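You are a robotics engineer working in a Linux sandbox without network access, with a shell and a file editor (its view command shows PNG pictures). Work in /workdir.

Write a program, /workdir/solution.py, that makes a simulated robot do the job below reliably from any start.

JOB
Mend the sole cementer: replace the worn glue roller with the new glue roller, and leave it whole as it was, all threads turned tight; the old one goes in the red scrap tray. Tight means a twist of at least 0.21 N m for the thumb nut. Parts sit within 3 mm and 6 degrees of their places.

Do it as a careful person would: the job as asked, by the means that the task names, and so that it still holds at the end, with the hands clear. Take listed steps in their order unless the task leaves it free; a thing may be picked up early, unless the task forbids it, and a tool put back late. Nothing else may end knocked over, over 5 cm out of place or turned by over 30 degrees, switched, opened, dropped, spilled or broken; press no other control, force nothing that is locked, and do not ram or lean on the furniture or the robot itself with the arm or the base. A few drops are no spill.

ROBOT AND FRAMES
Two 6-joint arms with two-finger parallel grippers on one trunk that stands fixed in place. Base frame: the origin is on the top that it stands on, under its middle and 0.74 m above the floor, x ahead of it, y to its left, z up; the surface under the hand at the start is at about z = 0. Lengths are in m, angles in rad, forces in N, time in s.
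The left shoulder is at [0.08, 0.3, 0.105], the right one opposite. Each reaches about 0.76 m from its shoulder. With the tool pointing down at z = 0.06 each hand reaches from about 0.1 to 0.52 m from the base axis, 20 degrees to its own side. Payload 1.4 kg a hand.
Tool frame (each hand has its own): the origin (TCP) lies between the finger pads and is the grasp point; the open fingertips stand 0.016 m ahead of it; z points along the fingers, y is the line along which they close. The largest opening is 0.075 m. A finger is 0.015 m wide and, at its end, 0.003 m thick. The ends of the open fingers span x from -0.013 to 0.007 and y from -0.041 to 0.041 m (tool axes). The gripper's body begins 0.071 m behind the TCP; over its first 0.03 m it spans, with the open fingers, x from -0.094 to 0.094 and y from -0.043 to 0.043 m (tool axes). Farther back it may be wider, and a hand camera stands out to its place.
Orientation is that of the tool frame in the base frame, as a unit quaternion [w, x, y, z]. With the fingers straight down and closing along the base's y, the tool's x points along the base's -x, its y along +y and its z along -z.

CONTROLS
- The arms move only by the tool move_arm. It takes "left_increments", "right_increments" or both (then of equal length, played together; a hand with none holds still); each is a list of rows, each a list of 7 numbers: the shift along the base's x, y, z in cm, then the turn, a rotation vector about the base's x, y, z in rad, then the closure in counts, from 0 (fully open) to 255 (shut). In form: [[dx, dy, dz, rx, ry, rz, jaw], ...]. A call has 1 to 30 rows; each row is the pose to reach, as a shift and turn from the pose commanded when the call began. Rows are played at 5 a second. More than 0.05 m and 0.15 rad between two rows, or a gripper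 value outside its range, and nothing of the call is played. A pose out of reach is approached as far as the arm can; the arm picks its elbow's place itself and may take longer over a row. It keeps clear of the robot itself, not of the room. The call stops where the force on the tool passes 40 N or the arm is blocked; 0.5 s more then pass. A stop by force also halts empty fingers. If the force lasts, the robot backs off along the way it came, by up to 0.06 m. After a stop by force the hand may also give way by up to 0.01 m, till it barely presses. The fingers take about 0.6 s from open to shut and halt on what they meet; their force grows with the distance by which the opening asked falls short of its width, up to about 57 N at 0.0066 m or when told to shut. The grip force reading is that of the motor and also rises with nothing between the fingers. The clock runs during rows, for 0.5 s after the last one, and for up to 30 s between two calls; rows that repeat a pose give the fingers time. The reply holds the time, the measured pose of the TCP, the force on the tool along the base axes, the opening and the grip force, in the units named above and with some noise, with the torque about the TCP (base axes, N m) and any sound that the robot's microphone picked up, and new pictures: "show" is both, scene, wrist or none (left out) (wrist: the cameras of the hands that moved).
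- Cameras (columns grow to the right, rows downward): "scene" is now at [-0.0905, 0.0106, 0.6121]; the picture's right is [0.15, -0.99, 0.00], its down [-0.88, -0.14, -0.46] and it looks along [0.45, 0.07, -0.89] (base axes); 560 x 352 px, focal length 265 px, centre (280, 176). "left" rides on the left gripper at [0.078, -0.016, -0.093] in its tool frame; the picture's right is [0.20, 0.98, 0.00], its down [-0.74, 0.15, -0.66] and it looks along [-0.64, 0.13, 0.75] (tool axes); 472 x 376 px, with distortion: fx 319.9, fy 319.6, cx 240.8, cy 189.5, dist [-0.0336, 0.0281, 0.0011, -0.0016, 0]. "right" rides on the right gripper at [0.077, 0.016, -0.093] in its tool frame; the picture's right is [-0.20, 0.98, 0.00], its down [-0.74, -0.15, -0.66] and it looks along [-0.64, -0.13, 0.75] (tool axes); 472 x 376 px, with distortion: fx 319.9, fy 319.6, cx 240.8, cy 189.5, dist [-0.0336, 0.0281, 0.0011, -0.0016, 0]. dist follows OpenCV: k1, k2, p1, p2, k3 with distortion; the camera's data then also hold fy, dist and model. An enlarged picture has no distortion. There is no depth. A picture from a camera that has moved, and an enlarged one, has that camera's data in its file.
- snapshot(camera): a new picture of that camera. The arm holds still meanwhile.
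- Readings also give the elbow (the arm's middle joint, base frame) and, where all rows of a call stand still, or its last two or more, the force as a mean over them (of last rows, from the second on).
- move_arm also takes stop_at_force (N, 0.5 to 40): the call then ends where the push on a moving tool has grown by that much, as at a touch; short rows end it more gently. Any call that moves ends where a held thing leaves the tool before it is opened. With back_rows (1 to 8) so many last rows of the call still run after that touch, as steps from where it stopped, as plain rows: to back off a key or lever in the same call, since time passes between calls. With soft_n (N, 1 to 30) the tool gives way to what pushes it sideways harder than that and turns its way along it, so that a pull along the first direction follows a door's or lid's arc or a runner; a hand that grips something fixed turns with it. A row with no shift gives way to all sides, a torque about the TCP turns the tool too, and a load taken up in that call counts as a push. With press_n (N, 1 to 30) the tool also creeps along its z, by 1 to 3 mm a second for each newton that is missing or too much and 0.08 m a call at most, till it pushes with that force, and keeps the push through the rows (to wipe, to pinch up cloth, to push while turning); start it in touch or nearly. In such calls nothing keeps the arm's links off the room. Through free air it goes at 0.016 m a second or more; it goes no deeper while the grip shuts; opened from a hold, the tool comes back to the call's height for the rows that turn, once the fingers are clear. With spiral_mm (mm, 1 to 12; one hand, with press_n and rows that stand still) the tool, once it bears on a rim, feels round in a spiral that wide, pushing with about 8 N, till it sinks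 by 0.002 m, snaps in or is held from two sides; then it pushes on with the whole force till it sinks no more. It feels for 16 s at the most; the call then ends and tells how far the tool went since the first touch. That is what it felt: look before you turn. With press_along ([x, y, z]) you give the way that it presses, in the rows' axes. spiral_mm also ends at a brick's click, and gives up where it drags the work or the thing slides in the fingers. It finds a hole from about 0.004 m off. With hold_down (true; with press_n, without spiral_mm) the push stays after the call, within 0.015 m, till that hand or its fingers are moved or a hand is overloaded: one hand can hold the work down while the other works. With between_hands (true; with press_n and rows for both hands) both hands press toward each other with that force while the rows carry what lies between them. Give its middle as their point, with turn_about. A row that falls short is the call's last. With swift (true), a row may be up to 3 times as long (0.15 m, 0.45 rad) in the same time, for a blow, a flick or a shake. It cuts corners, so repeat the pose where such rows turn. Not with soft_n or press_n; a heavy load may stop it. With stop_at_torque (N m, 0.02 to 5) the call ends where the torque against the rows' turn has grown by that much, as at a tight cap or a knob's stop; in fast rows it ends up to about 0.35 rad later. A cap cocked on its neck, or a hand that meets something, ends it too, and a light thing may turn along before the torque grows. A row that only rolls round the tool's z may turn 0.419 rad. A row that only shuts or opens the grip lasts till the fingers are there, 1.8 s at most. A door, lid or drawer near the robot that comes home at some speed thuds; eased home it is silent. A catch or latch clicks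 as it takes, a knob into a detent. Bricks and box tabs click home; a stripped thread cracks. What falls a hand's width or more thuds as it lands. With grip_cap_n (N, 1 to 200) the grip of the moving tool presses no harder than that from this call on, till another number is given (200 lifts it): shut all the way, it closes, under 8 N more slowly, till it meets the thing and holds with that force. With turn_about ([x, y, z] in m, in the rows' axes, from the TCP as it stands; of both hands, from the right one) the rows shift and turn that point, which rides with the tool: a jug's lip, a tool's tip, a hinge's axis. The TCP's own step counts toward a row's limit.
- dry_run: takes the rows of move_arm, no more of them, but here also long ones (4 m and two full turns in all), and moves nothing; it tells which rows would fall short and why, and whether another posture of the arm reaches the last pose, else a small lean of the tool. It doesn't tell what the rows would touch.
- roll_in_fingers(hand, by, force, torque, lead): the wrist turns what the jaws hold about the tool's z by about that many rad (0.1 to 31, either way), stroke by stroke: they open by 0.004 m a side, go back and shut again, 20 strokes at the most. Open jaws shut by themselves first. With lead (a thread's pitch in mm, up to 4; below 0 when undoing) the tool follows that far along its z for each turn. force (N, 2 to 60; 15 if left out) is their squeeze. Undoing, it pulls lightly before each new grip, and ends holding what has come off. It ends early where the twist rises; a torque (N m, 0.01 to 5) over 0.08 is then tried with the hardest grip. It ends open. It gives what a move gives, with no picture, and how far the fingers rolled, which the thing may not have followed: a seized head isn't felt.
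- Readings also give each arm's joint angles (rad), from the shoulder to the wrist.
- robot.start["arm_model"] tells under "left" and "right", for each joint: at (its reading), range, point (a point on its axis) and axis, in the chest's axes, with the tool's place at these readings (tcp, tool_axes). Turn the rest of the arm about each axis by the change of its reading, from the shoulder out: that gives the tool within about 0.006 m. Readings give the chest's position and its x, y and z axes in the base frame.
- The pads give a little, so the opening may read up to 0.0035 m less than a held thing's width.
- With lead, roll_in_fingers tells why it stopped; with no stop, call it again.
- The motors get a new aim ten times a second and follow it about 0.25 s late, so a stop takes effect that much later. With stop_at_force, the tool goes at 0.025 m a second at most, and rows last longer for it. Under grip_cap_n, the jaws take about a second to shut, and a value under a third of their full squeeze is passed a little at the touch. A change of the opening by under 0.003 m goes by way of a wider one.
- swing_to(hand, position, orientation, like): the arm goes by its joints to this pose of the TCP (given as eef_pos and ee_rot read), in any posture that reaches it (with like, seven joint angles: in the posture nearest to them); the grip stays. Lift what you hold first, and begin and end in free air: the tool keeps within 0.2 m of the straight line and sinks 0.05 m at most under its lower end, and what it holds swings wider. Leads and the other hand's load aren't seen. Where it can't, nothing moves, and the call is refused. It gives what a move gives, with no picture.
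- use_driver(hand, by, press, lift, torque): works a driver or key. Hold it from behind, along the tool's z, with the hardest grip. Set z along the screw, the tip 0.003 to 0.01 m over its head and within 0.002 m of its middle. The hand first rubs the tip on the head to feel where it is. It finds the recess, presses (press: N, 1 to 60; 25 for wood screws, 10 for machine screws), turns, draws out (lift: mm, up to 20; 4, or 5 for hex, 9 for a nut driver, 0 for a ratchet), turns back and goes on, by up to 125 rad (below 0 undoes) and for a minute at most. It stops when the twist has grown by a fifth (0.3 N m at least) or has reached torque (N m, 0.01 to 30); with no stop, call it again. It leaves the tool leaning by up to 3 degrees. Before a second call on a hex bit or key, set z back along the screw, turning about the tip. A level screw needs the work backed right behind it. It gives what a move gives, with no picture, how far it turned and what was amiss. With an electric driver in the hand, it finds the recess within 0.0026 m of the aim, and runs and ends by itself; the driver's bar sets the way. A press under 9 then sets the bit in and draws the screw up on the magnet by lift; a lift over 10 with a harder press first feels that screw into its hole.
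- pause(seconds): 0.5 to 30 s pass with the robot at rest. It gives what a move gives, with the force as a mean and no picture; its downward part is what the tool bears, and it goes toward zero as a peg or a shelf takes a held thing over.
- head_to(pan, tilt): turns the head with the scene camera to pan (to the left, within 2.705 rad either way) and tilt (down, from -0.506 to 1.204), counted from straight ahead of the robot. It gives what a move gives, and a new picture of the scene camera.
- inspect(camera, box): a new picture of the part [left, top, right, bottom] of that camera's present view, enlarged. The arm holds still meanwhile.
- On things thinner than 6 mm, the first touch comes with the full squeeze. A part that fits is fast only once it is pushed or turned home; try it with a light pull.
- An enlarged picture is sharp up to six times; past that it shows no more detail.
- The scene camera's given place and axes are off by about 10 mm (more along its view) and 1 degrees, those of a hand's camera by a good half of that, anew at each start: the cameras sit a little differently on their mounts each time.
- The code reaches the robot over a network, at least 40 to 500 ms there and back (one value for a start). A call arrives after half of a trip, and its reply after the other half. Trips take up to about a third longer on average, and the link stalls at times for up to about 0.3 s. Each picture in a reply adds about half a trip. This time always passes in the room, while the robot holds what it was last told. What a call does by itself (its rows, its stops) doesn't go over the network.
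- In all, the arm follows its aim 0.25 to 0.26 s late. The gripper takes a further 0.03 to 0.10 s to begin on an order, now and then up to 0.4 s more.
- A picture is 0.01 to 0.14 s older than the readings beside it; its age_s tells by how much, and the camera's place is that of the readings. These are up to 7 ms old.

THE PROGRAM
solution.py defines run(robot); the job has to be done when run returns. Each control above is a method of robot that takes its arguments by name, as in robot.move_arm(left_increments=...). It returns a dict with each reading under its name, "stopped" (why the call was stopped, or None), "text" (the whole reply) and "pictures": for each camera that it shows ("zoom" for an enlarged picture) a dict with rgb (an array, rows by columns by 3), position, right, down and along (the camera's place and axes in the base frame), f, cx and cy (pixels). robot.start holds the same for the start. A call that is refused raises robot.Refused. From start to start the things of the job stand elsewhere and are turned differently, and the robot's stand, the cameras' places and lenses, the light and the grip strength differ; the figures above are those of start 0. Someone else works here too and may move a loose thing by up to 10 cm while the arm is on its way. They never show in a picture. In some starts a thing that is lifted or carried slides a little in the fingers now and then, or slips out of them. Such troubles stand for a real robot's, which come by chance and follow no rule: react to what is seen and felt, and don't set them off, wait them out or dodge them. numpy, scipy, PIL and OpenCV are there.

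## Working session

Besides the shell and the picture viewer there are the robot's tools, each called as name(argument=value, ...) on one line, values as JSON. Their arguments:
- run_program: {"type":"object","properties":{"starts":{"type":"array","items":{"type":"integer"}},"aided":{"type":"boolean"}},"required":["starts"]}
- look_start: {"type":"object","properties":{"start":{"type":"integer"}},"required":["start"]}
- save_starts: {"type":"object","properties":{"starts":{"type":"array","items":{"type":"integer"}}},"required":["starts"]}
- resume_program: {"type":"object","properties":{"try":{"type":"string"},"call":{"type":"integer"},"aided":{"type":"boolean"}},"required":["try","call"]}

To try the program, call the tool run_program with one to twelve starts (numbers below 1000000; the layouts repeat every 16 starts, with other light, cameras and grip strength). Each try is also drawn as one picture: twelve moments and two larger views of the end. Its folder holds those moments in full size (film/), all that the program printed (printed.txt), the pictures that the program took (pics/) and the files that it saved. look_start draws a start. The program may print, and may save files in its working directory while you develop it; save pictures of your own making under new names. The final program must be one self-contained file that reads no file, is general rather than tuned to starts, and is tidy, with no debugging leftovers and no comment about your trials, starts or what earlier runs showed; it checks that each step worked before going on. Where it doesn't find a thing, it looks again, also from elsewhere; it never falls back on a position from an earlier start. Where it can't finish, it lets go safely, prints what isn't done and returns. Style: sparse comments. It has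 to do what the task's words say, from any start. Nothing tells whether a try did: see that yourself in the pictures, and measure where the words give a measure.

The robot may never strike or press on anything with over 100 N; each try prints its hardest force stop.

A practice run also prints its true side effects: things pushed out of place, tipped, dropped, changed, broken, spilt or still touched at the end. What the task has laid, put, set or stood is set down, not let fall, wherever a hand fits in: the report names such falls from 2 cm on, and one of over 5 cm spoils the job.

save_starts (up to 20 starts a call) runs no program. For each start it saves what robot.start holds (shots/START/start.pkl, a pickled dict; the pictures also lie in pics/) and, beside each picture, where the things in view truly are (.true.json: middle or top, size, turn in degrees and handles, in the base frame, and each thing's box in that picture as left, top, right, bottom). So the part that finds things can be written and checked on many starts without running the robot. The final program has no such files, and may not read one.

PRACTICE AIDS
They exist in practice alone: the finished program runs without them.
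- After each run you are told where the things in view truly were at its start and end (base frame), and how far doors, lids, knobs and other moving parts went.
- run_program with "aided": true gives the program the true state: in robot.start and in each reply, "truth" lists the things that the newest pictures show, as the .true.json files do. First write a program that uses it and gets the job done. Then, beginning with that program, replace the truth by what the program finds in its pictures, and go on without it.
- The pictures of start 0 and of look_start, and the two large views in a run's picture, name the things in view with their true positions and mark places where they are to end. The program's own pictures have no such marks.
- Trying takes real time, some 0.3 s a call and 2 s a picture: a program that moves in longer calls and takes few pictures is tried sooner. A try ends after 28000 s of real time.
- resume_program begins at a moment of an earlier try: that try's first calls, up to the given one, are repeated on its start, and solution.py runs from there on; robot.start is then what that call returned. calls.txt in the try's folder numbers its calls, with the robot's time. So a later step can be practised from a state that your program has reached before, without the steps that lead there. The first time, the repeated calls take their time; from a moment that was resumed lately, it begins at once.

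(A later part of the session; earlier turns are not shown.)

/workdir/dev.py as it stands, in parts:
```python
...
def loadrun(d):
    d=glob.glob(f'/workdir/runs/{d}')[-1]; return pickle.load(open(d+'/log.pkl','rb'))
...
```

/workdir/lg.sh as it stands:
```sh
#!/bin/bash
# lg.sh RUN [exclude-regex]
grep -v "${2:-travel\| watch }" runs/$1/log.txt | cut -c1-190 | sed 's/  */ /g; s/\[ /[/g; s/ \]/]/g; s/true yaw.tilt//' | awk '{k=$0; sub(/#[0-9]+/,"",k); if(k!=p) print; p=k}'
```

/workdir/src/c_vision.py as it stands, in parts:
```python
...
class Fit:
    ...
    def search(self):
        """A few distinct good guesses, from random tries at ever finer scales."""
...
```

```bash
cd /workdir; for s in 100 101 102 103 104 105 108 109 110 111; do echo "=== $s"; grep -v "^  *File\|^    \|Traceback" runs/015_start$s/log.txt | cut -c1-170 | sed 's/  */ /g; s/\[ /[/g; s/ \]/]/g; s/true yaw.tilt//' | tail -9; done
```

```text
=== 100
[275] lift [0.1 -0.1 -1.5 -0.1 -0.2 0.] [-1.1 3.4 -5.2] 0.0434
[276] lift [0.6 -1.1 -1.5 -0.4 -0.3 0.1] [-1.8 3.7 -5.8] 0.0434
[277] #68 survey scrap tray 0.30 [349.2 302.9 0.6 0. 0. -23.2]
[278] #69 survey scrap tray 0.32 [311.9 324.2 1.3 0. -0. -169.5]
[279] #70 survey scrap tray 0.33 [295.8 366.5 2.1 -0. -0. 20.3]
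[280] survey scrap tray 0.00 
<run_path>.Trouble: the scrap tray is nowhere to be seen

[280] real 683 cpu 32
=== 101
[87] down 0.006 [0.5 -1.1 -1.1 -0.8 0.1 -0.3] [-0.5 -0.4 5.4]
[89] travel left top 44 tip 0 0 0
[91] #12 sight left n=25 w=3 sd=7.4 0.75 [2.8 -0.6 -0.3 -0.4 -0.3 -0.6]
[91] #13 measure thumb nut n=36 0.63 [1.6 1.3 0. 0.3 -0.2 -0.]
[91] check thumb nut at [347.2 20.5 6.5] rot [-0.5 -0.1 -0.3] err [-2.8 -1.5 -1.5]  -79.0 0
[91] ===== step 3 t=191.9 ['rest', 'left']
<run_path>.Trouble: a place is out of the left arm's reach

[91] real 271 cpu 12
=== 102
[471] #168 measure bridge plate n=225 0.87 [0. 0. -0.1 -0. -0. -0.]
[471] #169 measure bridge plate n=225 0.87 [0. 0. -0.1 -0. -0. -0.]
[471] check bridge plate at [176. 70.2 132.] rot [-0. -0. 0.] err [-0. 0.2 0.]  -90.0 0
[471] ===== step 24 t=708.3 ['mount', 'left', 'thumb nut']
[471] travel left top 175 tip 0 0 0
[472] >> move_arm stopped in row 13 (left hand): the force on the tool passed its limit at 45 N (the readings are from after the stop); the commanded pose is now the m
<run_path>.Trouble: the left arm was stopped: stopped in row 13 (left hand): the force on the tool passed its limit at 45 N (the readings are from after the stop); the co

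[472] real 896 cpu 59
=== 103
[177] check thumb nut at [344.3 -76.2 6.6] rot [-0.3 0.2 -0.1] err [-2.7 1.8 -1.4]  -31.0 0
[177] ===== step 6 t=384.7 ['rest', 'right']
[177] travel right top 170 tip 0 0 0
[178] ===== step 7 t=389.4 ['park', 'left', 'bridge plate', 100, -2, 12]
[178] travel left top 175 tip 0 0 0
[179] >> move_arm stopped in row 16 (left hand): the force on the tool passed its limit at 40 N (the readings are from after the stop); the commanded pose is now the m
<run_path>.Trouble: the left arm was stopped: stopped in row 16 (left hand): the force on the tool passed its limit at 40 N (the readings are from after the stop); the co

[179] real 478 cpu 17
=== 104
[179] check thumb nut at [347.3 -77.4 7.4] rot [0. -0.1 -0.3] err [-3.7 1.6 -0.6]  -46.0 0
[179] ===== step 6 t=439.6 ['rest', 'right']
[179] travel right top 170 tip 0 0 0
[180] ===== step 7 t=445.1 ['park', 'left', 'bridge plate', 100, -2, 12]
[180] travel left top 175 tip 0 0 0
[181] >> move_arm stopped in row 16 (left hand): the force on the tool passed its limit at 40 N (the readings are from after the stop); the commanded pose is now the m
<run_path>.Trouble: the left arm was stopped: stopped in row 16 (left hand): the force on the tool passed its limit at 40 N (the readings are from after the stop); the co

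[181] real 520 cpu 16
=== 105
[163] #22 sight right n=191 w=1.3 sd=0.4 0.66 [0.3 0.2 0. -0.1 -0.1 -0.1]
[165] seized thumb nut 0.0286 52.0
[167] pull 6.8 0.0286 [-0.8 -3.5 -3.4]
[167] strokes 13
[167] travel right top 168 tip 3 3 0
[168] >> move_arm stopped in row 15 (right hand): the held thing left the tool; the commanded pose is now the measured one ['stopped in row 15 (right hand): the held t
<run_path>.Trouble: the right arm was stopped: stopped in row 15 (right hand): the held thing left the tool; the commanded pose is now the measured one

[168] real 448 cpu 15
=== 108
[208] lift [0.7 2.1 -4.5 0.6 -0.3 -0.] [-1.6 -5.1 -8.1] 0.0336
[209] #38 sight right n=127 w=1.3 sd=0.4 0.76 [0.3 -0.4 -0.3 -0.2 -0. 0.1]
[210] watch 0.80 [-0.2 0. 0.5 -0. -0. -0.]
[210] #39 measure pressure roller n=93 0.63 [-1.2 0.3 0.6 0.1 0. 0.1]
[210] #40 measure pressure roller n=93 0.63 [-1.2 0.3 0.6 0.1 0. 0.1]
[210] check pressure roller at [174.9 72.1 125.9] rot [0.6 -0.3 0.1] err [-0.1 0.1 -0.1]  -90.0 1
<run_path>.Trouble: a place is out of the right arm's reach

[210] real 550 cpu 23
=== 109
[182] check thumb nut at [346.7 -77. 6.6] rot [-0.6 -0.2 -0.1] err [-4.3 1. -1.4]  -32.0 0
[182] ===== step 6 t=371.7 ['rest', 'right']
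[182] travel right top 170 tip 0 0 0
[183] ===== step 7 t=376.3 ['park', 'left', 'bridge plate', 100, -2, 12]
[183] travel left top 175 tip 0 0 0
[184] >> move_arm stopped in row 16 (left hand): the force on the tool passed its limit at 40 N (the readings are from after the stop); the commanded pose is now the m
<run_path>.Trouble: the left arm was stopped: stopped in row 16 (left hand): the force on the tool passed its limit at 40 N (the readings are from after the stop); the co

[184] real 478 cpu 17
=== 110
[247] #54 sight left n=230 w=1.3 sd=0.5 0.68 [-1.2 -0.3 0.5 -0.2 -0.2 -0.3]
[249] #55 sight left n=213 w=1.3 sd=0.4 0.67 [0.4 0.7 -0.3 0.1 -0.1 -0.1]
[253] seized gap block 0.0027 53.0
[254] lift [0.5 0.4 -2.4 -0. -0. -0.1] [-1.7 -0.6 -3.1] 0.0027
[255] lift [0.7 -0.3 -1.7 -0.1 0. -0.1] [-2.6 0.6 -3.5] 0.0036
[256] >> move_arm stopped in row 3 (left hand): the held thing left the tool; the commanded pose is now the measured one ['stopped in row 3 (left hand): the held thing
<run_path>.Trouble: the left arm was stopped: stopped in row 3 (left hand): the held thing left the tool; the commanded pose is now the measured one

[256] real 587 cpu 27
=== 111
[664] push 5.1 [-0.1 -0.5 10.4 0.9 -0.2 -0.1] [1.4 1.3 4.3]
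[666] wiggled 5.0 [-1.7 -1.1 10.3 0.8 0.1 -0.] [-1.2 -3.1 0.1]
[667] turned [-1.6 0.6 11. 1.9 0.8 -87.5] [3. 4. 8.]
[668] #230 sight right n=203 w=1.3 sd=0.4 0.80 [-0.3 -0.2 0.5 -0.1 0.1 0.1]
[668] check thumb nut at [149.4 4.6 144.5] rot [1.9 1. -100.2] err [-49.6 -131.4 11.5]  -83.0 0
[669] pull 4.6 0.0 [-2.3 -3.5 -3.]
<run_path>.Trouble: the thumb nut does not take the thread

[669] real 1343 cpu 77
```

```bash
cd /workdir; cat rd.py; cat dev.py | head -60; ./lg.sh 015_start103 "XXX" | sed -n 1,200p | grep -v seized | head -90
```

```text
# rd.py RUN hand partname from to
from dev import *
R=loadrun(sys.argv[1]); h=sys.argv[2]
for i in range(int(sys.argv[4])-1,min(int(sys.argv[5]),len(R['log']))):
    n,k,r=R['log'][i]
    if h+'_contact_force' in r: print(i+1,r['time'],r[h+'_contact_force'],r[h+'_ft_torque'],r[h+'_width'],[([round(x*1000) for x in t['centre']],t['yaw'],t['tilt'],[round(x*1000) for x in t['foot_top_z']]) for t in r.get('truth') or [] if sys.argv[3] in t['name'] and 'centre' in t])
import glob,pickle,sys,time
for _f in sorted(glob.glob('/workdir/src/*.py')): exec(compile(open(_f).read(),_f,'exec'))
np.set_printoptions(precision=2,suppress=True,linewidth=200)
M0=pose([.175,.07,0])
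def whole(m):
    F,P,N,B=m
    return [(F,M0),(P,shifted(M0,[0,0,.132])),(N,shifted(M0,[.024,.066,.1335])),(N,shifted(M0,[-.024,-.066,.1335])),(B,shifted(M0,[0,.084,.094])),(B,M0@pose([0,-.084,.094],turn(Z*np.pi)))]
def draw(view,bodies,others=(),sc=2,gam=0.75,label=''):
    im=cv2.resize((255*(np.clip(view.rgb,0,255)/255)**gam).astype(np.uint8)[...,::-1],None,fx=sc,fy=sc,interpolation=cv2.INTER_CUBIC)
    cs,_=cv2.findContours(cv2.resize(view.hidden,None,fx=sc,fy=sc),cv2.RETR_LIST,cv2.CHAIN_APPROX_SIMPLE); cv2.drawContours(im,cs,-1,(255,0,255),1)
    t=Trace(view,bodies,others); o,c=t.measure(3)
    for p,oo,cc in zip(t.pixels,o,c):
        cv2.circle(im,tuple(int(round(x*16)) for x in (p+.5)*sc-.5),16,(0,255,0) if abs(oo)<1.5 and cc>.4 else (0,0,255),-1,cv2.LINE_AA,4)
    cv2.putText(im,label,(3,14),0,0.5,(0,255,255),1)
    return im
def mont(ims,nc,out='tmp/a.png'):
    H=max(i.shape[0] for i in ims); W=max(i.shape[1] for i in ims); nr=(len(ims)+nc-1)//nc
    M=np.zeros((nr*H,nc*W,3),np.uint8)
    for k,im in enumerate(ims): M[k//nc*H:k//nc*H+im.shape[0],k%nc*W:k%nc*W+im.shape[1]]=im
    cv2.imwrite(out,M)
def tcp(r,h):
    q=r[h+'_ee_rot']; return pose(r[h+'_eef_pos'],Rotation.from_quat([*q[1:],q[0]]).as_matrix())
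def mmdeg(s): return np.r_[s[:3]/MM,s[3:]/DEG]
def fk2(m,q):
    T=pose([0,0,.105]); ax=[];pt=[]
    for a,p,q0,qq in zip(m['axis'],m['point'],m['at'],q):
        a=np.array(a,float);p=np.array(p)
        if not a.any(): continue
        a=unit(a); ax.append(T[:3,:3]@a); pt.append(apply(T,p)); R=turn(a*(qq-q0)); T=T@pose(p-R@p,R)
    T=T@pose(m['tcp'],turn(rotvec(np.array(m['tool_axes']).T))); ax=np.array(ax);pt=np.array(pt)
    return T,np.c_[np.cross(ax,T[:3,3]-pt),ax].T,ax,pt
def move_pts(P,idx,B0,B1):
    S0=[(s,T) for sh,T in B0 for s in sh]; S1=[(s,T) for sh,T in B1 for s in sh]; Q=P.copy()
    for k in np.unique(idx):
        (a,Ta),(b,Tb)=S0[k],S1[k]; m=idx==k; l=apply(inv(Ta),P[m])-a.centre
        if isinstance(a,Outline):
            l=l+a.centre; d=np.diff(a.points,axis=0); u=np.clip(((l[:,None]-a.points[:-1])*d).sum(-1)/(d*d).sum(-1),0,1)
            j=norm(a.points[:-1]+u[...,None]*d-l[:,None]).argmin(1); u=u[np.arange(len(j)),j][:,None]
            l=b.points[j]*(1-u)+b.points[j+1]*u-b.centre
        elif isinstance(a,Box): l=l/a.half*b.half
        else: l=l*(a.along*b.half/a.half+(1-a.along)*b.radius/a.radius)
        Q[m]=apply(Tb,l+b.centre)
    return Q
def bundle(items,p,free,iters=(4,3,3,2),ps=2.0,anchor=None):
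    """items: (view, fn(p)->bodies)"""
    p0=dict(p); n=len(free)
    for reach in iters:
        H=np.eye(n)/ps**2; g=np.array([(p0[k]-p[k])/ps**2 for k in free]); keep=[]; cache={}; rr=[]
        for item in items:
            group=item if isinstance(item,list) else [item]; parts=[]
            for v,fn in group[::-1]:
                v.T=group[0][0].T
                if fn not in cache: cache[fn]=(fn(p),[fn({**p,k:p[k]+.01}) for k in free])
                B0,Bs=cache[fn]; t=Trace(v,B0,getattr(v,'others',()),pitch=4); o,c=t.measure(reach)
                w=t.weight*c/(1+(o/(reach*.4))**2)**2/4
                A=np.einsum('ni,nik->nk',t.across,t.flow(v.T))
                B=np.array([((v.project(move_pts(t.points,t.solid,B0,b))-t.pixels)*t.across).sum(1)/.01 for b in Bs]).T
                parts.append((o,w,A,B))
            o,w,A,B=[np.concatenate(x) for x in zip(*parts)]
            Ai=np.linalg.inv(A.T@(A*w[:,None])+np.diag((spread(3,1) if anchor is None else anchor)**-2)); AB=A.T@(B*w[:,None]); Ao=A.T@(w*o)
[0] ===== step 0 t=0.0 ['locate_machine']
[1] #0 survey sole cementer 0.82 [182.2 71.1 11. 0.5 -0.2 0.2]
[3] machine 0.84 [190.2 71.3 0. 0. 0. 0.2]
[3] ===== step 1 t=5.2 ['get_bearings', 'left']
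[4] mount left 0.87 [4.3 0. -1.3 -0.5 0.2 0.3]
[4] travel left top 208 tip 0 0 0
[6] #1 sight left n=250 w=1.3 sd=0.5 0.86 [15.4 10.1 -2.4 1.1 2.5 -0.5]
[6] travel left top 205 tip 0 0 0
[8] #2 sight left n=302 w=1.3 sd=0.4 0.76 [-1.1 -0.3 -0.8 0.1 0.1 0.]
[8] travel left top 200 tip 0 0 0
[10] #3 sight left n=256 w=1.3 sd=0.4 0.86 [-0. -0.9 0. 0. 0.1 -0.1]
[10] ===== step 2 t=19.0 ['park', 'left', 'thumb nut', 170, -50]
[10] travel left top 198 tip 0 0 0
[12] #4 sight left n=342 w=1.3 sd=0.3 0.82 [-0.7 -1.9 1.1 -0.3 -0. -0.1]
[14] #5 sight left n=321 w=1.3 sd=0.2 0.79 [0.3 -0.4 0.2 0. 0. -0.]
[18] #6 sight left n=360 w=1.3 sd=0.2 0.76 [1.8 -0.1 -0.1 -0.1 0.1 0.1]
[36] #7 sight left n=330 w=1.3 sd=0.3 0.71 [0.4 -0. -0.2 -0. 0.1 0.1]
[54] #8 sight left n=320 w=1.3 sd=0.3 0.70 [0.3 0.4 -0.1 0. 0.1 -0.]
[66] pull 0.1 0.0287 [-4.4 2.5 -10.3]
[72] pull 0.1 0.0287 [-4. 0.3 -10.3]
[76] #9 sight left n=320 w=1.3 sd=0.3 0.70 [0.4 -0.1 0. -0. -0. 0.]
[80] pull 5.2 0.0287 [-1.5 0.9 -2.5]
[80] strokes 13
[80] travel left top 167 tip 0 0 0
[82] #10 sight left n=53 w=1.3 sd=2.9 0.76 [4.1 0. 2.3 -0.5 -0.5 0.3]
[82] #11 measure thumb nut n=26 0.79 [0.2 -0.3 0.2 0. 0.1 0.]
[82] check thumb nut at [350. 21.5 23.9] rot [-0.2 -0.4 0.2] err [1. -1.5 -1.1]  -94.0 1
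[85] down 0.003 [-0.6 -0.5 -0.8 0.3 0. -0.3] [0.7 -0.2 5.9]
[86] down 0.006 [0. 0.3 -0.9 0.3 0. -0.1] [2.8 -1.8 6.9]
[88] travel left top 43 tip 0 0 0
[90] #12 sight left n=34 w=3 sd=6.0 0.86 [0.1 0.3 -0.1 0. 0.1 0.1]
[90] #13 measure thumb nut n=43 0.79 [-0. 0.6 1.5 -0.6 -0.4 -0.]
[90] check thumb nut at [344.9 21.1 8.6] rot [-0.3 -0.5 -0.1] err [0.9 0.1 0.6]  -94.0 0
[90] ===== step 3 t=193.6 ['rest', 'left']
[90] travel left top 170 tip 0 0 0
[91] ===== step 4 t=198.9 ['get_bearings', 'right']
[92] mount right 0.91 [-9.6 -5.8 6.4 -0.1 -0.1 0.2]
[92] travel right top 209 tip 0 3 0
[94] #14 sight right n=229 w=1.3 sd=0.5 0.85 [10.4 1.5 -1.2 0.8 1.9 -0.5]
[94] travel right top 200 tip 0 3 3
[96] #15 sight right n=338 w=1.3 sd=0.4 0.75 [-2.5 0.6 -1. 0.1 0.2 0.1]
[96] travel right top 200 tip 0 3 3
[98] #16 sight right n=203 w=1.3 sd=0.5 0.63 [-0.1 0.7 1.2 0.1 -0.2 0.2]
[98] ===== step 5 t=212.2 ['park', 'right', 'thumb nut', 170, -145]
[98] travel right top 204 tip 0 0 0
[100] #17 sight right n=391 w=1.3 sd=0.3 0.73 [0.9 -0.6 -0.2 0.1 -0.1 -0.1]
[102] #18 sight right n=400 w=1.3 sd=0.3 0.74 [-0.1 -0.2 0. -0. 0. 0.]
[105] #19 sight right n=225 w=1.3 sd=0.3 0.74 [-0.4 2.2 0.8 0.1 0.1 0.1]
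[123] #20 sight right n=192 w=1.3 sd=0.3 0.65 [0.1 0.7 0.1 0.1 -0. 0.]
[141] #21 sight right n=194 w=1.3 sd=0.3 0.66 [0.1 0.2 0.5 -0. -0.1 0.1]
[153] pull -0.2 0.0269 [0.5 -4.8 -7.9]
[159] pull 0.1 0.0269 [-1.6 -5.1 -8.8]
[163] #22 sight right n=184 w=1.3 sd=0.3 0.64 [-0.3 0. -0. 0. 0. 0.]
[167] pull 4.7 0.0277 [0.2 -4.2 -2.9]
[167] strokes 13
[167] travel right top 168 tip 3 3 0
[169] #23 sight right n=12 w=3 sd=5.8 0.35 [1.3 -1.5 1.2 0.1 -0.2 -0.3]
[169] #24 measure thumb nut n=19 0.75 [0.6 -0.1 0.1 0. -0. 0.]
[169] check thumb nut at [344.3 -75.5 22.5] rot [0.1 -0.6 0.1] err [-1.7 0.5 -2.5]  -29.0 1
[172] down 0.003 [-0.8 -0.8 -2.4 -0.2 0.2 -0.2] [1.3 0.4 4.9]
[173] down 0.006 [-0.9 -0.7 -2.6 -0.2 0.2 -0.3] [3.2 2. 6.3]
[175] travel right top 41 tip 0 0 0
[177] #25 sight right n=9 w=3 sd=6.6 0.51 [-4.2 2.5 1.3 0.1 0.4 0.1]
[177] #26 measure thumb nut n=26 0.54 [0.3 -0.4 1.6 0.1 0. 0.]
[177] check thumb nut at [344.3 -76.2 6.6] rot [-0.3 0.2 -0.1] err [-2.7 1.8 -1.4]  -31.0 0
[177] ===== step 6 t=384.7 ['rest', 'right']
[177] travel right top 170 tip 0 0 0
[178] ===== step 7 t=389.4 ['park', 'left', 'bridge plate', 100, -2, 12]
[178] travel left top 175 tip 0 0 0
[179] >> move_arm stopped in row 16 (left hand): the force on the tool passed its limit at 40 N (the readings are from after the stop); the commanded pose is now the measured one ['stops 
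[179] Traceback (most recent call last):
 File "solution.py", line 1258, in run
 try: _run(Spy(robot))
 ~~~~^^^^^^^^^^^^
 File "solution.py", line 1196, in run
 step(*arguments)
 ~~~~^^^^^^^^^^^^
 File "solution.py", line 1162, in park
 (self.unscrew if part in self.nuts else self.take)(arm, part)
 ~~~~~~~~~~~~~~~~~~~~~~~~~~~~~~~~~~~~~~~~~~~~~~~~~~^^^^^^^^^^^
 File "solution.py", line 971, in take
 self.reach_for(arm, part)
 ~~~~~~~~~~~~~~^^^^^^^^^^^
 File "solution.py", line 958, in reach_for
 self.travel(arm, part.T @ grasp, opening=part.width + 0.018)
 ~~~~~~~~~~~^^^^^^^^^^^^^^^^^^^^^^^^^^^^^^^^^^^^^^^^^^^^^^^^^
 File "solution.py", line 933, in travel
 return arm.move(*path, opening=opening)
 ~~~~~~~~^^^^^^^^^^^^^^^^^^^^^^^^
 File "solution.py", line 637, in move
```

```bash
cd /workdir; sed -n 60,200p dev.py; python3 - <<'E'
from dev import *
R=loadrun('015_start103')
for i in (90,177,178):
    n,k,r=R['log'][i]; print(i+1,n,{a:b for a,b in k.items() if 'incr' not in a})
    for a,b in k.items():
        if 'incr' in a: print(a); print(np.array(b))
    print(r['text'][:1200])
E
```

```text
            Ai=np.linalg.inv(A.T@(A*w[:,None])+np.diag((spread(3,1) if anchor is None else anchor)**-2)); AB=A.T@(B*w[:,None]); Ao=A.T@(w*o)
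            if anchor is not None: Ao=Ao+gap(inv(v.read)@v.T,np.eye(4))/anchor**2
            H+=B.T@(B*w[:,None])-AB.T@Ai@AB; g+=B.T@(w*o)-AB.T@Ai@Ao; keep.append((v,Ai,AB,Ao)); rr.append(np.sqrt((w*o*o).sum()/w.sum()))
        d=np.linalg.solve(H,g)
        for k,x in zip(free,d): p[k]+=x
        for v,Ai,AB,Ao in keep:
            s=Ai@(Ao-AB@d); v.T=v.T@inv(pose(s[:3],turn(s[3:])))
        print('rms %.3f'%np.mean(rr),end=' ')
    print('\n'+' '.join(f'{k}={p[k]:.1f}({s:.1f})' for k,s in zip(free,np.sqrt(np.diag(np.linalg.inv(H))))))
def q6(r,h): return np.delete(np.array(r[h+'_joint angles'],float),2)
def ik2(m,T,q):
    q=q.copy()
    for _ in range(12):
        T0,J,_,_=fk2(m,np.insert(q,2,0)); q+=np.linalg.solve(J,gap(T,T0))
    return q
def note(*a,**k): pass
def say(*a): print(*a)
def loadrun(d):
    d=glob.glob(f'/workdir/runs/{d}')[-1]; return pickle.load(open(d+'/log.pkl','rb'))
def getview(R,call,cam=None):
    ps=R['log'][call][2]['pictures']; p=dict(ps[cam] if cam else list(ps.values())[0]); p['rgb']=cv2.imdecode(p['rgb'],1)[...,::-1]; return View(p)
def unpack(bs):
    out=[]
    for sh,T in bs:
        S=[]
        for n,d in sh: o=object.__new__(globals()[n]); o.__dict__.update(d); S.append(o)
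        out.append((S,T))
    return out
def getnote(R,i):
    n=R['notes'][i]; v=getview(R,n['call'],n['cam']); v.T=n['T']; v.hidden=cv2.imdecode(n['hidden'],0); return v,unpack(n['bodies']),unpack(n['others'])
def check(*a): pass
class FakeLink:
    def __init__(s,r): s.readings=dict(r)
class FakeRobot:
    def __init__(s,r): s.start=r
def restore(R,k):
    s=R['states'][k]; b=Mechanic(FakeRobot(s['readings']))
    for a,d in zip(b.arms,s['arms']): a.__dict__.update(d); a.load=b.parts[d['load']] if d['load'] is not None else None
    for p,d in zip(b.parts,s['parts']): p.__dict__.update(d)
    b.__dict__.update(s['bench']); return b
91 move_arm {}
left_increments
[[  0.06   0.03   0.87   0.    -0.    -0.   100.3 ]
 [  0.8    2.37   0.46   0.     0.     0.1  100.3 ]
 [  1.44   4.51   1.04  -0.    -0.     0.19 100.3 ]
 [  1.85   6.7    1.78  -0.01  -0.     0.28 100.3 ]
 [  2.     8.95   2.53  -0.01  -0.     0.36 100.3 ]
 [  2.13  11.06   3.27  -0.01  -0.01   0.45 100.3 ]
 [  2.1   13.14   4.    -0.02  -0.01   0.54 100.3 ]
 [  1.92  15.18   4.74  -0.02  -0.02   0.63 100.3 ]
 [  1.59  17.16   5.48  -0.03  -0.02   0.71 100.3 ]
 [  1.12  19.07   6.21  -0.03  -0.03   0.8  100.3 ]
 [  0.51  20.9    6.95  -0.04  -0.03   0.89 100.3 ]
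 [ -0.21  22.63   7.68  -0.04  -0.04   0.98 100.3 ]
 [ -1.05  24.27   8.41  -0.05  -0.04   1.06 100.3 ]
 [ -1.99  25.81   9.13  -0.06  -0.05   1.15 100.3 ]
 [ -3.02  27.23   9.86  -0.06  -0.06   1.24 100.3 ]
 [ -4.12  28.53  10.59  -0.07  -0.06   1.33 100.3 ]
 [ -5.29  29.71  11.32  -0.07  -0.07   1.41 100.3 ]
 [ -6.5   30.76  12.05  -0.08  -0.08   1.5  100.3 ]
 [ -7.76  31.68  12.79  -0.09  -0.09   1.59 100.3 ]]
time: 198.9
left_eef_pos: [0.268, 0.3256, 0.1724]
left_ee_rot: [0.099, 0.001, 0.995, 0.016]
left_contact_force: [1.8, 0.4, 1.1]
left_ft_torque: [-0.06, -0.09, -0.08]
left_width: 0.0457
left_gripper_force: 0.0
left_joint angles: [-0.091, -0.237, 0.0, 1.829, 1.349, 1.585, -0.096]
left_elbow: [0.018, 0.2959, 0.3619]
right_eef_pos: [0.3961, -0.296, 0.119]
right_ee_rot: [-0.018, 0.002, 1.0, 0.003]
right_contact_force: [0.4, 0.2, 0.9]
right_ft_torque: [0.04, 0.0, 0.05]
right_width: 0.075
right_gripper_force: 0.0
right_joint angles: [0.009, 0.461, 0.0, 1.286, 1.431, 1.566, 0.01]
right_elbow: [0.1969, -0.2989, 0.3411]
left joints allow a turn about the tool's z of: [2.094, -2.269]
chest position: [0.0, 0.0001, 0.1052]
chest axes: [[1.0, 0.0, 0.0], [0.0, 1.0, 0.0], [0.0, 0.0, 1.0]]
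head pan, tilt: [0.049, 1.112]
178 move_arm {}
right_increments
[[ -0.16  -0.03   0.65  -0.     0.01   0.   100.3 ]
 [  0.45  -2.65   0.38  -0.01   0.    -0.11 100.3 ]
 [  0.53  -4.91   1.27  -0.01   0.    -0.22 100.3 ]
 [  0.63  -6.99   2.14  -0.01  -0.    -0.32 100.3 ]
 [  0.57  -9.04   3.    -0.    -0.01  -0.43 100.3 ]
 [  0.34 -11.03   3.86   0.    -0.02  -0.53 100.3 ]
 [ -0.04 -12.96   4.72   0.01  -0.02  -0.64 100.3 ]
 [ -0.57 -14.81   5.59   0.01  -0.03  -0.74 100.3 ]
 [ -1.23 -16.57   6.45   0.02  -0.03  -0.85 100.3 ]
 [ -2.02 -18.24   7.3    0.02  -0.04  -0.95 100.3 ]
 [ -2.91 -19.79   8.16   0.03  -0.05  -1.06 100.3 ]
 [ -3.91 -21.23   9.02   0.03  -0.06  -1.16 100.3 ]
 [ -5.   -22.55   9.88   0.04  -0.07  -1.27 100.3 ]
 [ -6.15 -23.73  10.74   0.05  -0.07  -1.37 100.3 ]
 [ -7.37 -24.79  11.6    0.05  -0.08  -1.48 100.3 ]
 [ -8.53 -25.72  12.59   0.06  -0.1   -1.58 100.3 ]]
time: 389.4
left_eef_pos: [0.2647, 0.3266, 0.1714]
left_ee_rot: [0.097, -0.004, 0.995, 0.018]
left_contact_force: [0.6, 0.9, 0.7]
left_ft_torque: [-0.01, -0.02, -0.02]
left_width: 0.0457
left_gripper_force: 0.1
left_joint angles: [-0.094, -0.244, 0.0, 1.838, 1.353, 1.588, -0.089]
left_elbow: [0.0171, 0.2962, 0.3611]
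right_eef_pos: [0.266, -0.3309, 0.1696]
right_ee_rot: [0.082, -0.005, 0.996, -0.019]
right_contact_force: [1.3, 0.8, 1.0]
right_ft_torque: [-0.02, 0.0, -0.02]
right_width: 0.0457
right_gripper_force: 0.1
right_joint angles: [-0.11, -0.215, 0.0, 1.822, 1.365, 1.59, -0.122]
right_elbow: [0.0241, -0.296, 0.3629]
right joints allow a turn about the tool's z of: [2.269, -2.094]
chest position: [0.0, 0.0001, 0.1052]
chest axes: [[1.0, 0.0, 0.0], [0.0, 1.0, 0.0], [0.0, 0.0, 1.0]]
head pan, tilt: [0.049, 1.112]
179 move_arm {}
left_increments
[[  0.05  -0.12  -0.07   0.     0.01  -0.01 146.2 ]
 [  1.07  -2.12   0.1   -0.    -0.    -0.13 146.2 ]
 [  1.39  -4.04   0.1   -0.    -0.    -0.25 146.2 ]
 [  1.55  -5.99   0.11  -0.    -0.    -0.36 146.2 ]
 [  1.53  -7.99   0.11  -0.     0.    -0.47 146.2 ]
 [  1.32 -10.     0.11   0.     0.    -0.58 146.2 ]
 [  0.93 -12.03   0.11   0.     0.    -0.69 146.2 ]
 [  0.35 -14.04   0.12   0.     0.    -0.8  146.2 ]
 [ -0.43 -16.02   0.12   0.     0.    -0.92 146.2 ]
 [ -1.39 -17.95   0.12   0.01   0.    -1.03 146.2 ]
 [ -2.54 -19.82   0.13   0.01   0.    -1.14 146.2 ]
 [ -3.87 -21.6    0.13   0.01   0.    -1.25 146.2 ]
 [ -5.53 -23.06   0.57   0.01   0.01  -1.36 146.2 ]
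 [ -7.19 -24.61   0.57   0.02   0.01  -1.47 146.2 ]
 [ -8.14 -25.23  -0.7    0.02   0.01  -1.53 146.2 ]
 [ -9.05 -25.94  -1.81   0.02   0.01  -1.58 146.2 ]]
time: 393.4
left_eef_pos: [0.1843, 0.0741, 0.1669]
left_ee_rot: [0.083, 0.683, 0.725, -0.04]
left_contact_force: [0.2, -0.8, 0.8]
left_ft_torque: [0.05, 0.07, 0.03]
left_width: 0.0317
left_gripper_force: 0.1
left_joint angles: [1.122, -0.058, 0.0, 1.7, 1.316, 1.555, -0.387]
left_elbow: [0.0621, 0.2959, 0.3692]
right_eef_pos: [0.2661, -0.3308, 0.1696]
right_ee_rot: [0.082, -0.006, 0.996, -0.019]
right_contact_force: [0.9, -0.4, 0.5]
right_ft_torque: [-0.03, 0.02, 0.01]
right_width: 0.0457
right_gripper_force: 0.1
right_joint angles: [-0.108, -0.213, 0.0, 1.822, 1.365, 1.588, -0.124]
right_elbow: [0.0241, -0.296, 0.3629]
left joints allow a turn about the tool's z of: [1.745, -2.618]
chest position: [0.0, 0.0001, 0.1052]
chest axes: [[1.0, 0.0, 0.0], [0.0, 1.0, 0.0], [0.0, 0.0, 1.0]]
head pan, tilt: [0.049, 1.112]
stops so far: 1, the hardest at 40 N
stopped in row 16 (left hand): the force on the tool passed its limit at 40 N (the readings are from after the stop); the commanded pose is now the measured one
```

View /workdir/runs/015_start103/film.png

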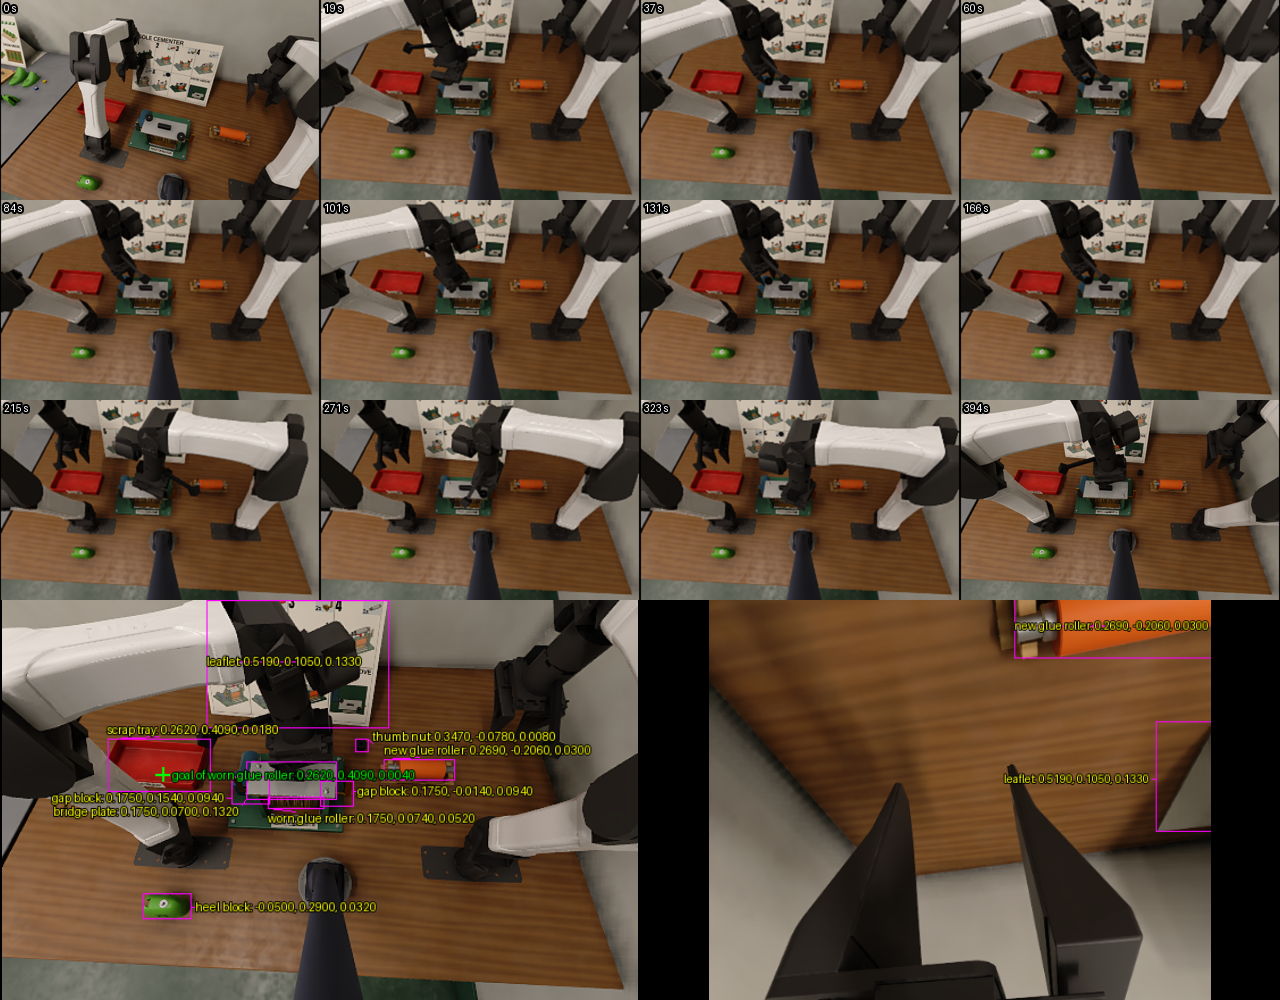

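```bash
cd /workdir; python3 - <<'E'
from dev import *
for run,h,calls in (('015_start105','right',(165,166,167,168)),('015_start110','left',(253,254,255,256))):
  R=loadrun(run)
  for i in calls:
    n,k,r=R['log'][i-1]; print(i,n,r['time'],len(k[h+'_increments']),r[h+'_eef_pos'],r[h+'_width'],r[h+'_contact_force'], [l for l in r['text'].split('\n') if not l.startswith(('left','right','chest','time','head'))], [x for x in r if not x.startswith(('left','right'))] if i==calls[-1] else '')
E
grep -h "measure\|seized" runs/015_start1*/log.txt | grep -v "seized thumb" | awk '{print}' | python3 -c "
import sys,re
for l in sys.stdin:
    m=re.search(r'measure (.*) n=(\d+) ([\d.]+) \[(.*)\]',l)
    if m:
        v=[abs(float(x)) for x in m[4].split()]
        if max(v[:3])>3.5 or max(v[3:])>3 or float(m[3])<0.55: print(re.sub(' +',' ',l.strip()))
"; grep -c . runs/015_start1*/log.txt; grep -h ">>" runs/015_start1*/log.txt | cut -d' ' -f2- | cut -c1-150 | sed 's/row [0-9]*//' | sort | uniq -c
```

```text
165 move_arm 356.3 2 [0.1545, -0.0044, 0.1532] 0.0286 [-1.2, 0.0, -0.3] [] 
166 move_arm 361.9 25 [0.1511, -0.0127, 0.152] 0.0286 [0.6, 5.0, 0.4] [] 
167 move_arm 362.8 1 [0.1511, -0.0124, 0.1587] 0.0286 [-0.8, -3.5, -3.4] [] 
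168 move_arm 366.7 15 [0.3404, -0.0866, 0.033] 0.0 [3.7, 2.3, -0.9] ['stopped in row 15 (right hand): the held thing left the tool; the commanded pose is now the measured one'] ['stopped', 'text', 'time', 'chest position', 'chest axes', 'head pan, tilt', 'stopped in row 15 (right hand)', 'truth', 'pictures']
253 move_arm 479.1 2 [0.1704, 0.1896, 0.1065] 0.0027 [0.0, 0.3, -0.5] [] 
254 move_arm 480.3 3 [0.1712, 0.1903, 0.1234] 0.0027 [-1.7, -0.6, -3.1] [] 
255 move_arm 481.5 3 [0.1716, 0.1898, 0.1433] 0.0036 [-2.6, 0.6, -3.5] [] 
256 move_arm 482.7 3 [0.173, 0.1888, 0.1541] 0.0 [0.4, -1.4, 0.9] ['stopped in row 3 (left hand): the held thing left the tool; the commanded pose is now the measured one'] ['stopped', 'text', 'time', 'chest position', 'chest axes', 'head pan, tilt', 'stopped in row 3 (left hand)', 'truth', 'pictures']
[216] #44 measure pressure roller n=58 0.62 [ 4.3 -0. -1.6 0.3 0. 0.6]
[219] #44 measure pressure roller n=55 0.56 [ 5.3 1.8 1.1 -1. 0. 0.1]
[284] #72 measure scrap tray n=73 0.91 [ 0.4 4.8 -0.5 0.7 0. 1. ]
[292] #76 measure worn glue roller n=79 0.86 [ 4.3 0.6 0.2 0.4 0. -0.1]
[341] #94 measure new glue roller n=52 0.72 [-3.4 -6.9 -7.4 -5.1 -0. 2.4]
[343] #96 measure new glue roller n=135 0.81 [-1.7 -5.9 1.8 2.1 0. -1.3]
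[343] #97 measure new glue roller n=135 0.81 [-1.7 -5.9 1.8 2.1 0. -1.3]
[177] #26 measure thumb nut n=26 0.54 [ 0.3 -0.4 1.6 0.1 0. 0. ]
[223] #44 measure pressure roller n=54 0.53 [-2.9 0.6 -1.5 -0.5 -0. 0.1]
[292] #72 measure scrap tray n=74 0.86 [-7.4 -0. -1.8 0.6 -0. 1.9]
[300] #76 measure worn glue roller n=92 0.91 [ 5. 0.8 0.8 -0.4 0. -0.2]
[411] #135 measure pressure roller n=59 0.54 [ 0.1 7.5 -1.3 -2. -0. -0.2]
[422] #140 measure pressure roller n=61 0.57 [ 1.7 -1.6 -1.2 3.6 0. 0.8]
[425] #142 measure pressure roller n=98 0.66 [-1.6 -6.7 3.3 -0.9 0. -0.8]
[425] #143 measure pressure roller n=98 0.66 [-1.6 -6.7 3.3 -0.9 0. -0.8]
[218] #44 measure pressure roller n=51 0.48 [-3.2 0.5 -1. 0.1 0. 0.1]
[292] #76 measure worn glue roller n=76 0.84 [ 4.4 0.2 0.6 0.9 -0. -0.1]
[556] #190 measure thumb nut n=35 0.71 [ 0.9 -3.6 1.1 -0.1 0. 0. ]
[215] #39 measure pressure roller n=68 0.47 [ 0.9 0.4 0. -0.2 -0. -0.1]
[215] #40 measure pressure roller n=68 0.47 [ 0.9 0.4 0. -0.2 -0. -0.1]
[287] #72 measure scrap tray n=71 0.86 [ 8.8 -0.2 -6.4 -0.2 -0. 0.2]
[296] #76 measure worn glue roller n=80 0.80 [ 4.9 0.3 0.8 0.3 0. -0.1]
[424] #135 measure pressure roller n=59 0.56 [-0.3 7.3 -2.1 -1.2 -0. 0. ]
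[435] #142 measure pressure roller n=67 0.54 [ -1. -11.5 3.2 0. -0. 0. ]
[435] #143 measure pressure roller n=67 0.54 [ -1. -11.5 3.2 0. -0. 0. ]
[587] #190 measure thumb nut n=0 0.00 [ 0.6 0. 0. -0. 0. 0. ]
[589] #192 measure thumb nut n=0 0.00 [-0.1 0. 0. -0. -0. 0. ]
[595] #195 measure thumb nut n=0 0.00 [-0. 0. 0. -0. -0. 0.]
[598] #197 measure thumb nut n=14 0.19 [-2.7 -3.7 -0.6 0.3 -1.2 -0. ]
[598] #198 measure thumb nut n=14 0.19 [-2.7 -3.7 -0.6 0.3 -1.2 -0. ]
[602] #200 measure thumb nut n=7 0.12 [-0.5 0. -0.1 0. 0. -0. ]
[602] #201 measure thumb nut n=7 0.12 [-0.5 0. -0.1 0. 0. -0. ]
[615] #204 measure thumb nut n=6 0.10 [-8.2 -0. 1.1 -0.3 0.6 -0. ]
[615] #205 measure thumb nut n=6 0.10 [-8.2 -0. 1.1 -0.3 0.6 -0. ]
[619] #207 measure thumb nut n=10 0.15 [-0.4 -0.2 0. -0. 0. 0. ]
[619] #208 measure thumb nut n=10 0.15 [-0.4 -0.2 0. -0. 0. 0. ]
[629] #211 measure thumb nut n=4 0.06 [ 0. 0.2 0.3 -0.1 0.1 0. ]
[629] #212 measure thumb nut n=4 0.06 [ 0. 0.2 0.3 -0.1 0.1 0. ]
[633] #214 measure thumb nut n=9 0.14 [-0.5 -0.4 -0.1 0. 0. -0. ]
[633] #215 measure thumb nut n=9 0.14 [-0.5 -0.4 -0.1 0. 0. -0. ]
[643] #218 measure thumb nut n=8 0.13 [-3.1 0.4 -0.8 0.1 -1. -0. ]
[643] #219 measure thumb nut n=8 0.13 [-3.1 0.4 -0.8 0.1 -1. -0. ]
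[647] #221 measure thumb nut n=8 0.12 [-0.8 -0.4 -0.2 0. 0. -0. ]
[647] #222 measure thumb nut n=8 0.12 [-0.8 -0.4 -0.2 0. 0. -0. ]
[657] #225 measure thumb nut n=4 0.07 [ 0.5 0.3 0.3 -0.1 0.1 -0. ]
[657] #226 measure thumb nut n=4 0.07 [ 0.5 0.3 0.3 -0.1 0.1 -0. ]
[662] #228 measure thumb nut n=8 0.12 [-0.5 -0.5 -0.1 0. 0. -0. ]
[662] #229 measure thumb nut n=8 0.12 [-0.5 -0.5 -0.1 0. 0. -0. ]
runs/015_start100/log.txt:222
runs/015_start101/log.txt:61
runs/015_start102/log.txt:465
runs/015_start103/log.txt:119
runs/015_start104/log.txt:121
runs/015_start105/log.txt:102
runs/015_start106/log.txt:578
runs/015_start107/log.txt:575
runs/015_start108/log.txt:146
runs/015_start109/log.txt:119
runs/015_start110/log.txt:191
runs/015_start111/log.txt:634
      2    >> move_arm None ['right hand out of reach, approached as far as the arm can:  (row 1: joint 4 at its end (1 is at the shoulder); short by 0.0
      3    >> move_arm stopped in  (left hand): the force on the tool passed its limit at 40 N (the readings are from after the stop); the commanded pos
      1    >> move_arm stopped in  (left hand): the force on the tool passed its limit at 45 N (the readings are from after the stop); the commanded pos
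      1    >> move_arm stopped in  (left hand): the held thing left the tool; the commanded pose is now the measured one ['stopped in row 3 (left hand): 
      3    >> move_arm stopped in  (left hand): the torque grew by the amount asked; the commanded pose is now the measured one ['stopped in row 2 (left 
      1    >> move_arm stopped in  (left hand): the torque grew by the amount asked; the commanded pose is now the measured one ['stopped in row 22 (lef
      1    >> move_arm stopped in  (left hand): the torque grew by the amount asked; the commanded pose is now the measured one ['stopped in row 23 (lef
      1    >> move_arm stopped in  (left hand): the torque grew by the amount asked; the commanded pose is now the measured one ['stopped in row 24 (lef
      1    >> move_arm stopped in  (right hand): the held thing left the tool; the commanded pose is now the measured one ['stopped in row 15 (right han
      2    >> move_arm stopped in  (right hand): the torque grew by the amount asked; the commanded pose is now the measured one ['stopped in row 2 (righ
      2    >> move_arm stopped in  (right hand): the torque grew by the amount asked; the commanded pose is now the measured one ['stopped in row 22 (ri
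```

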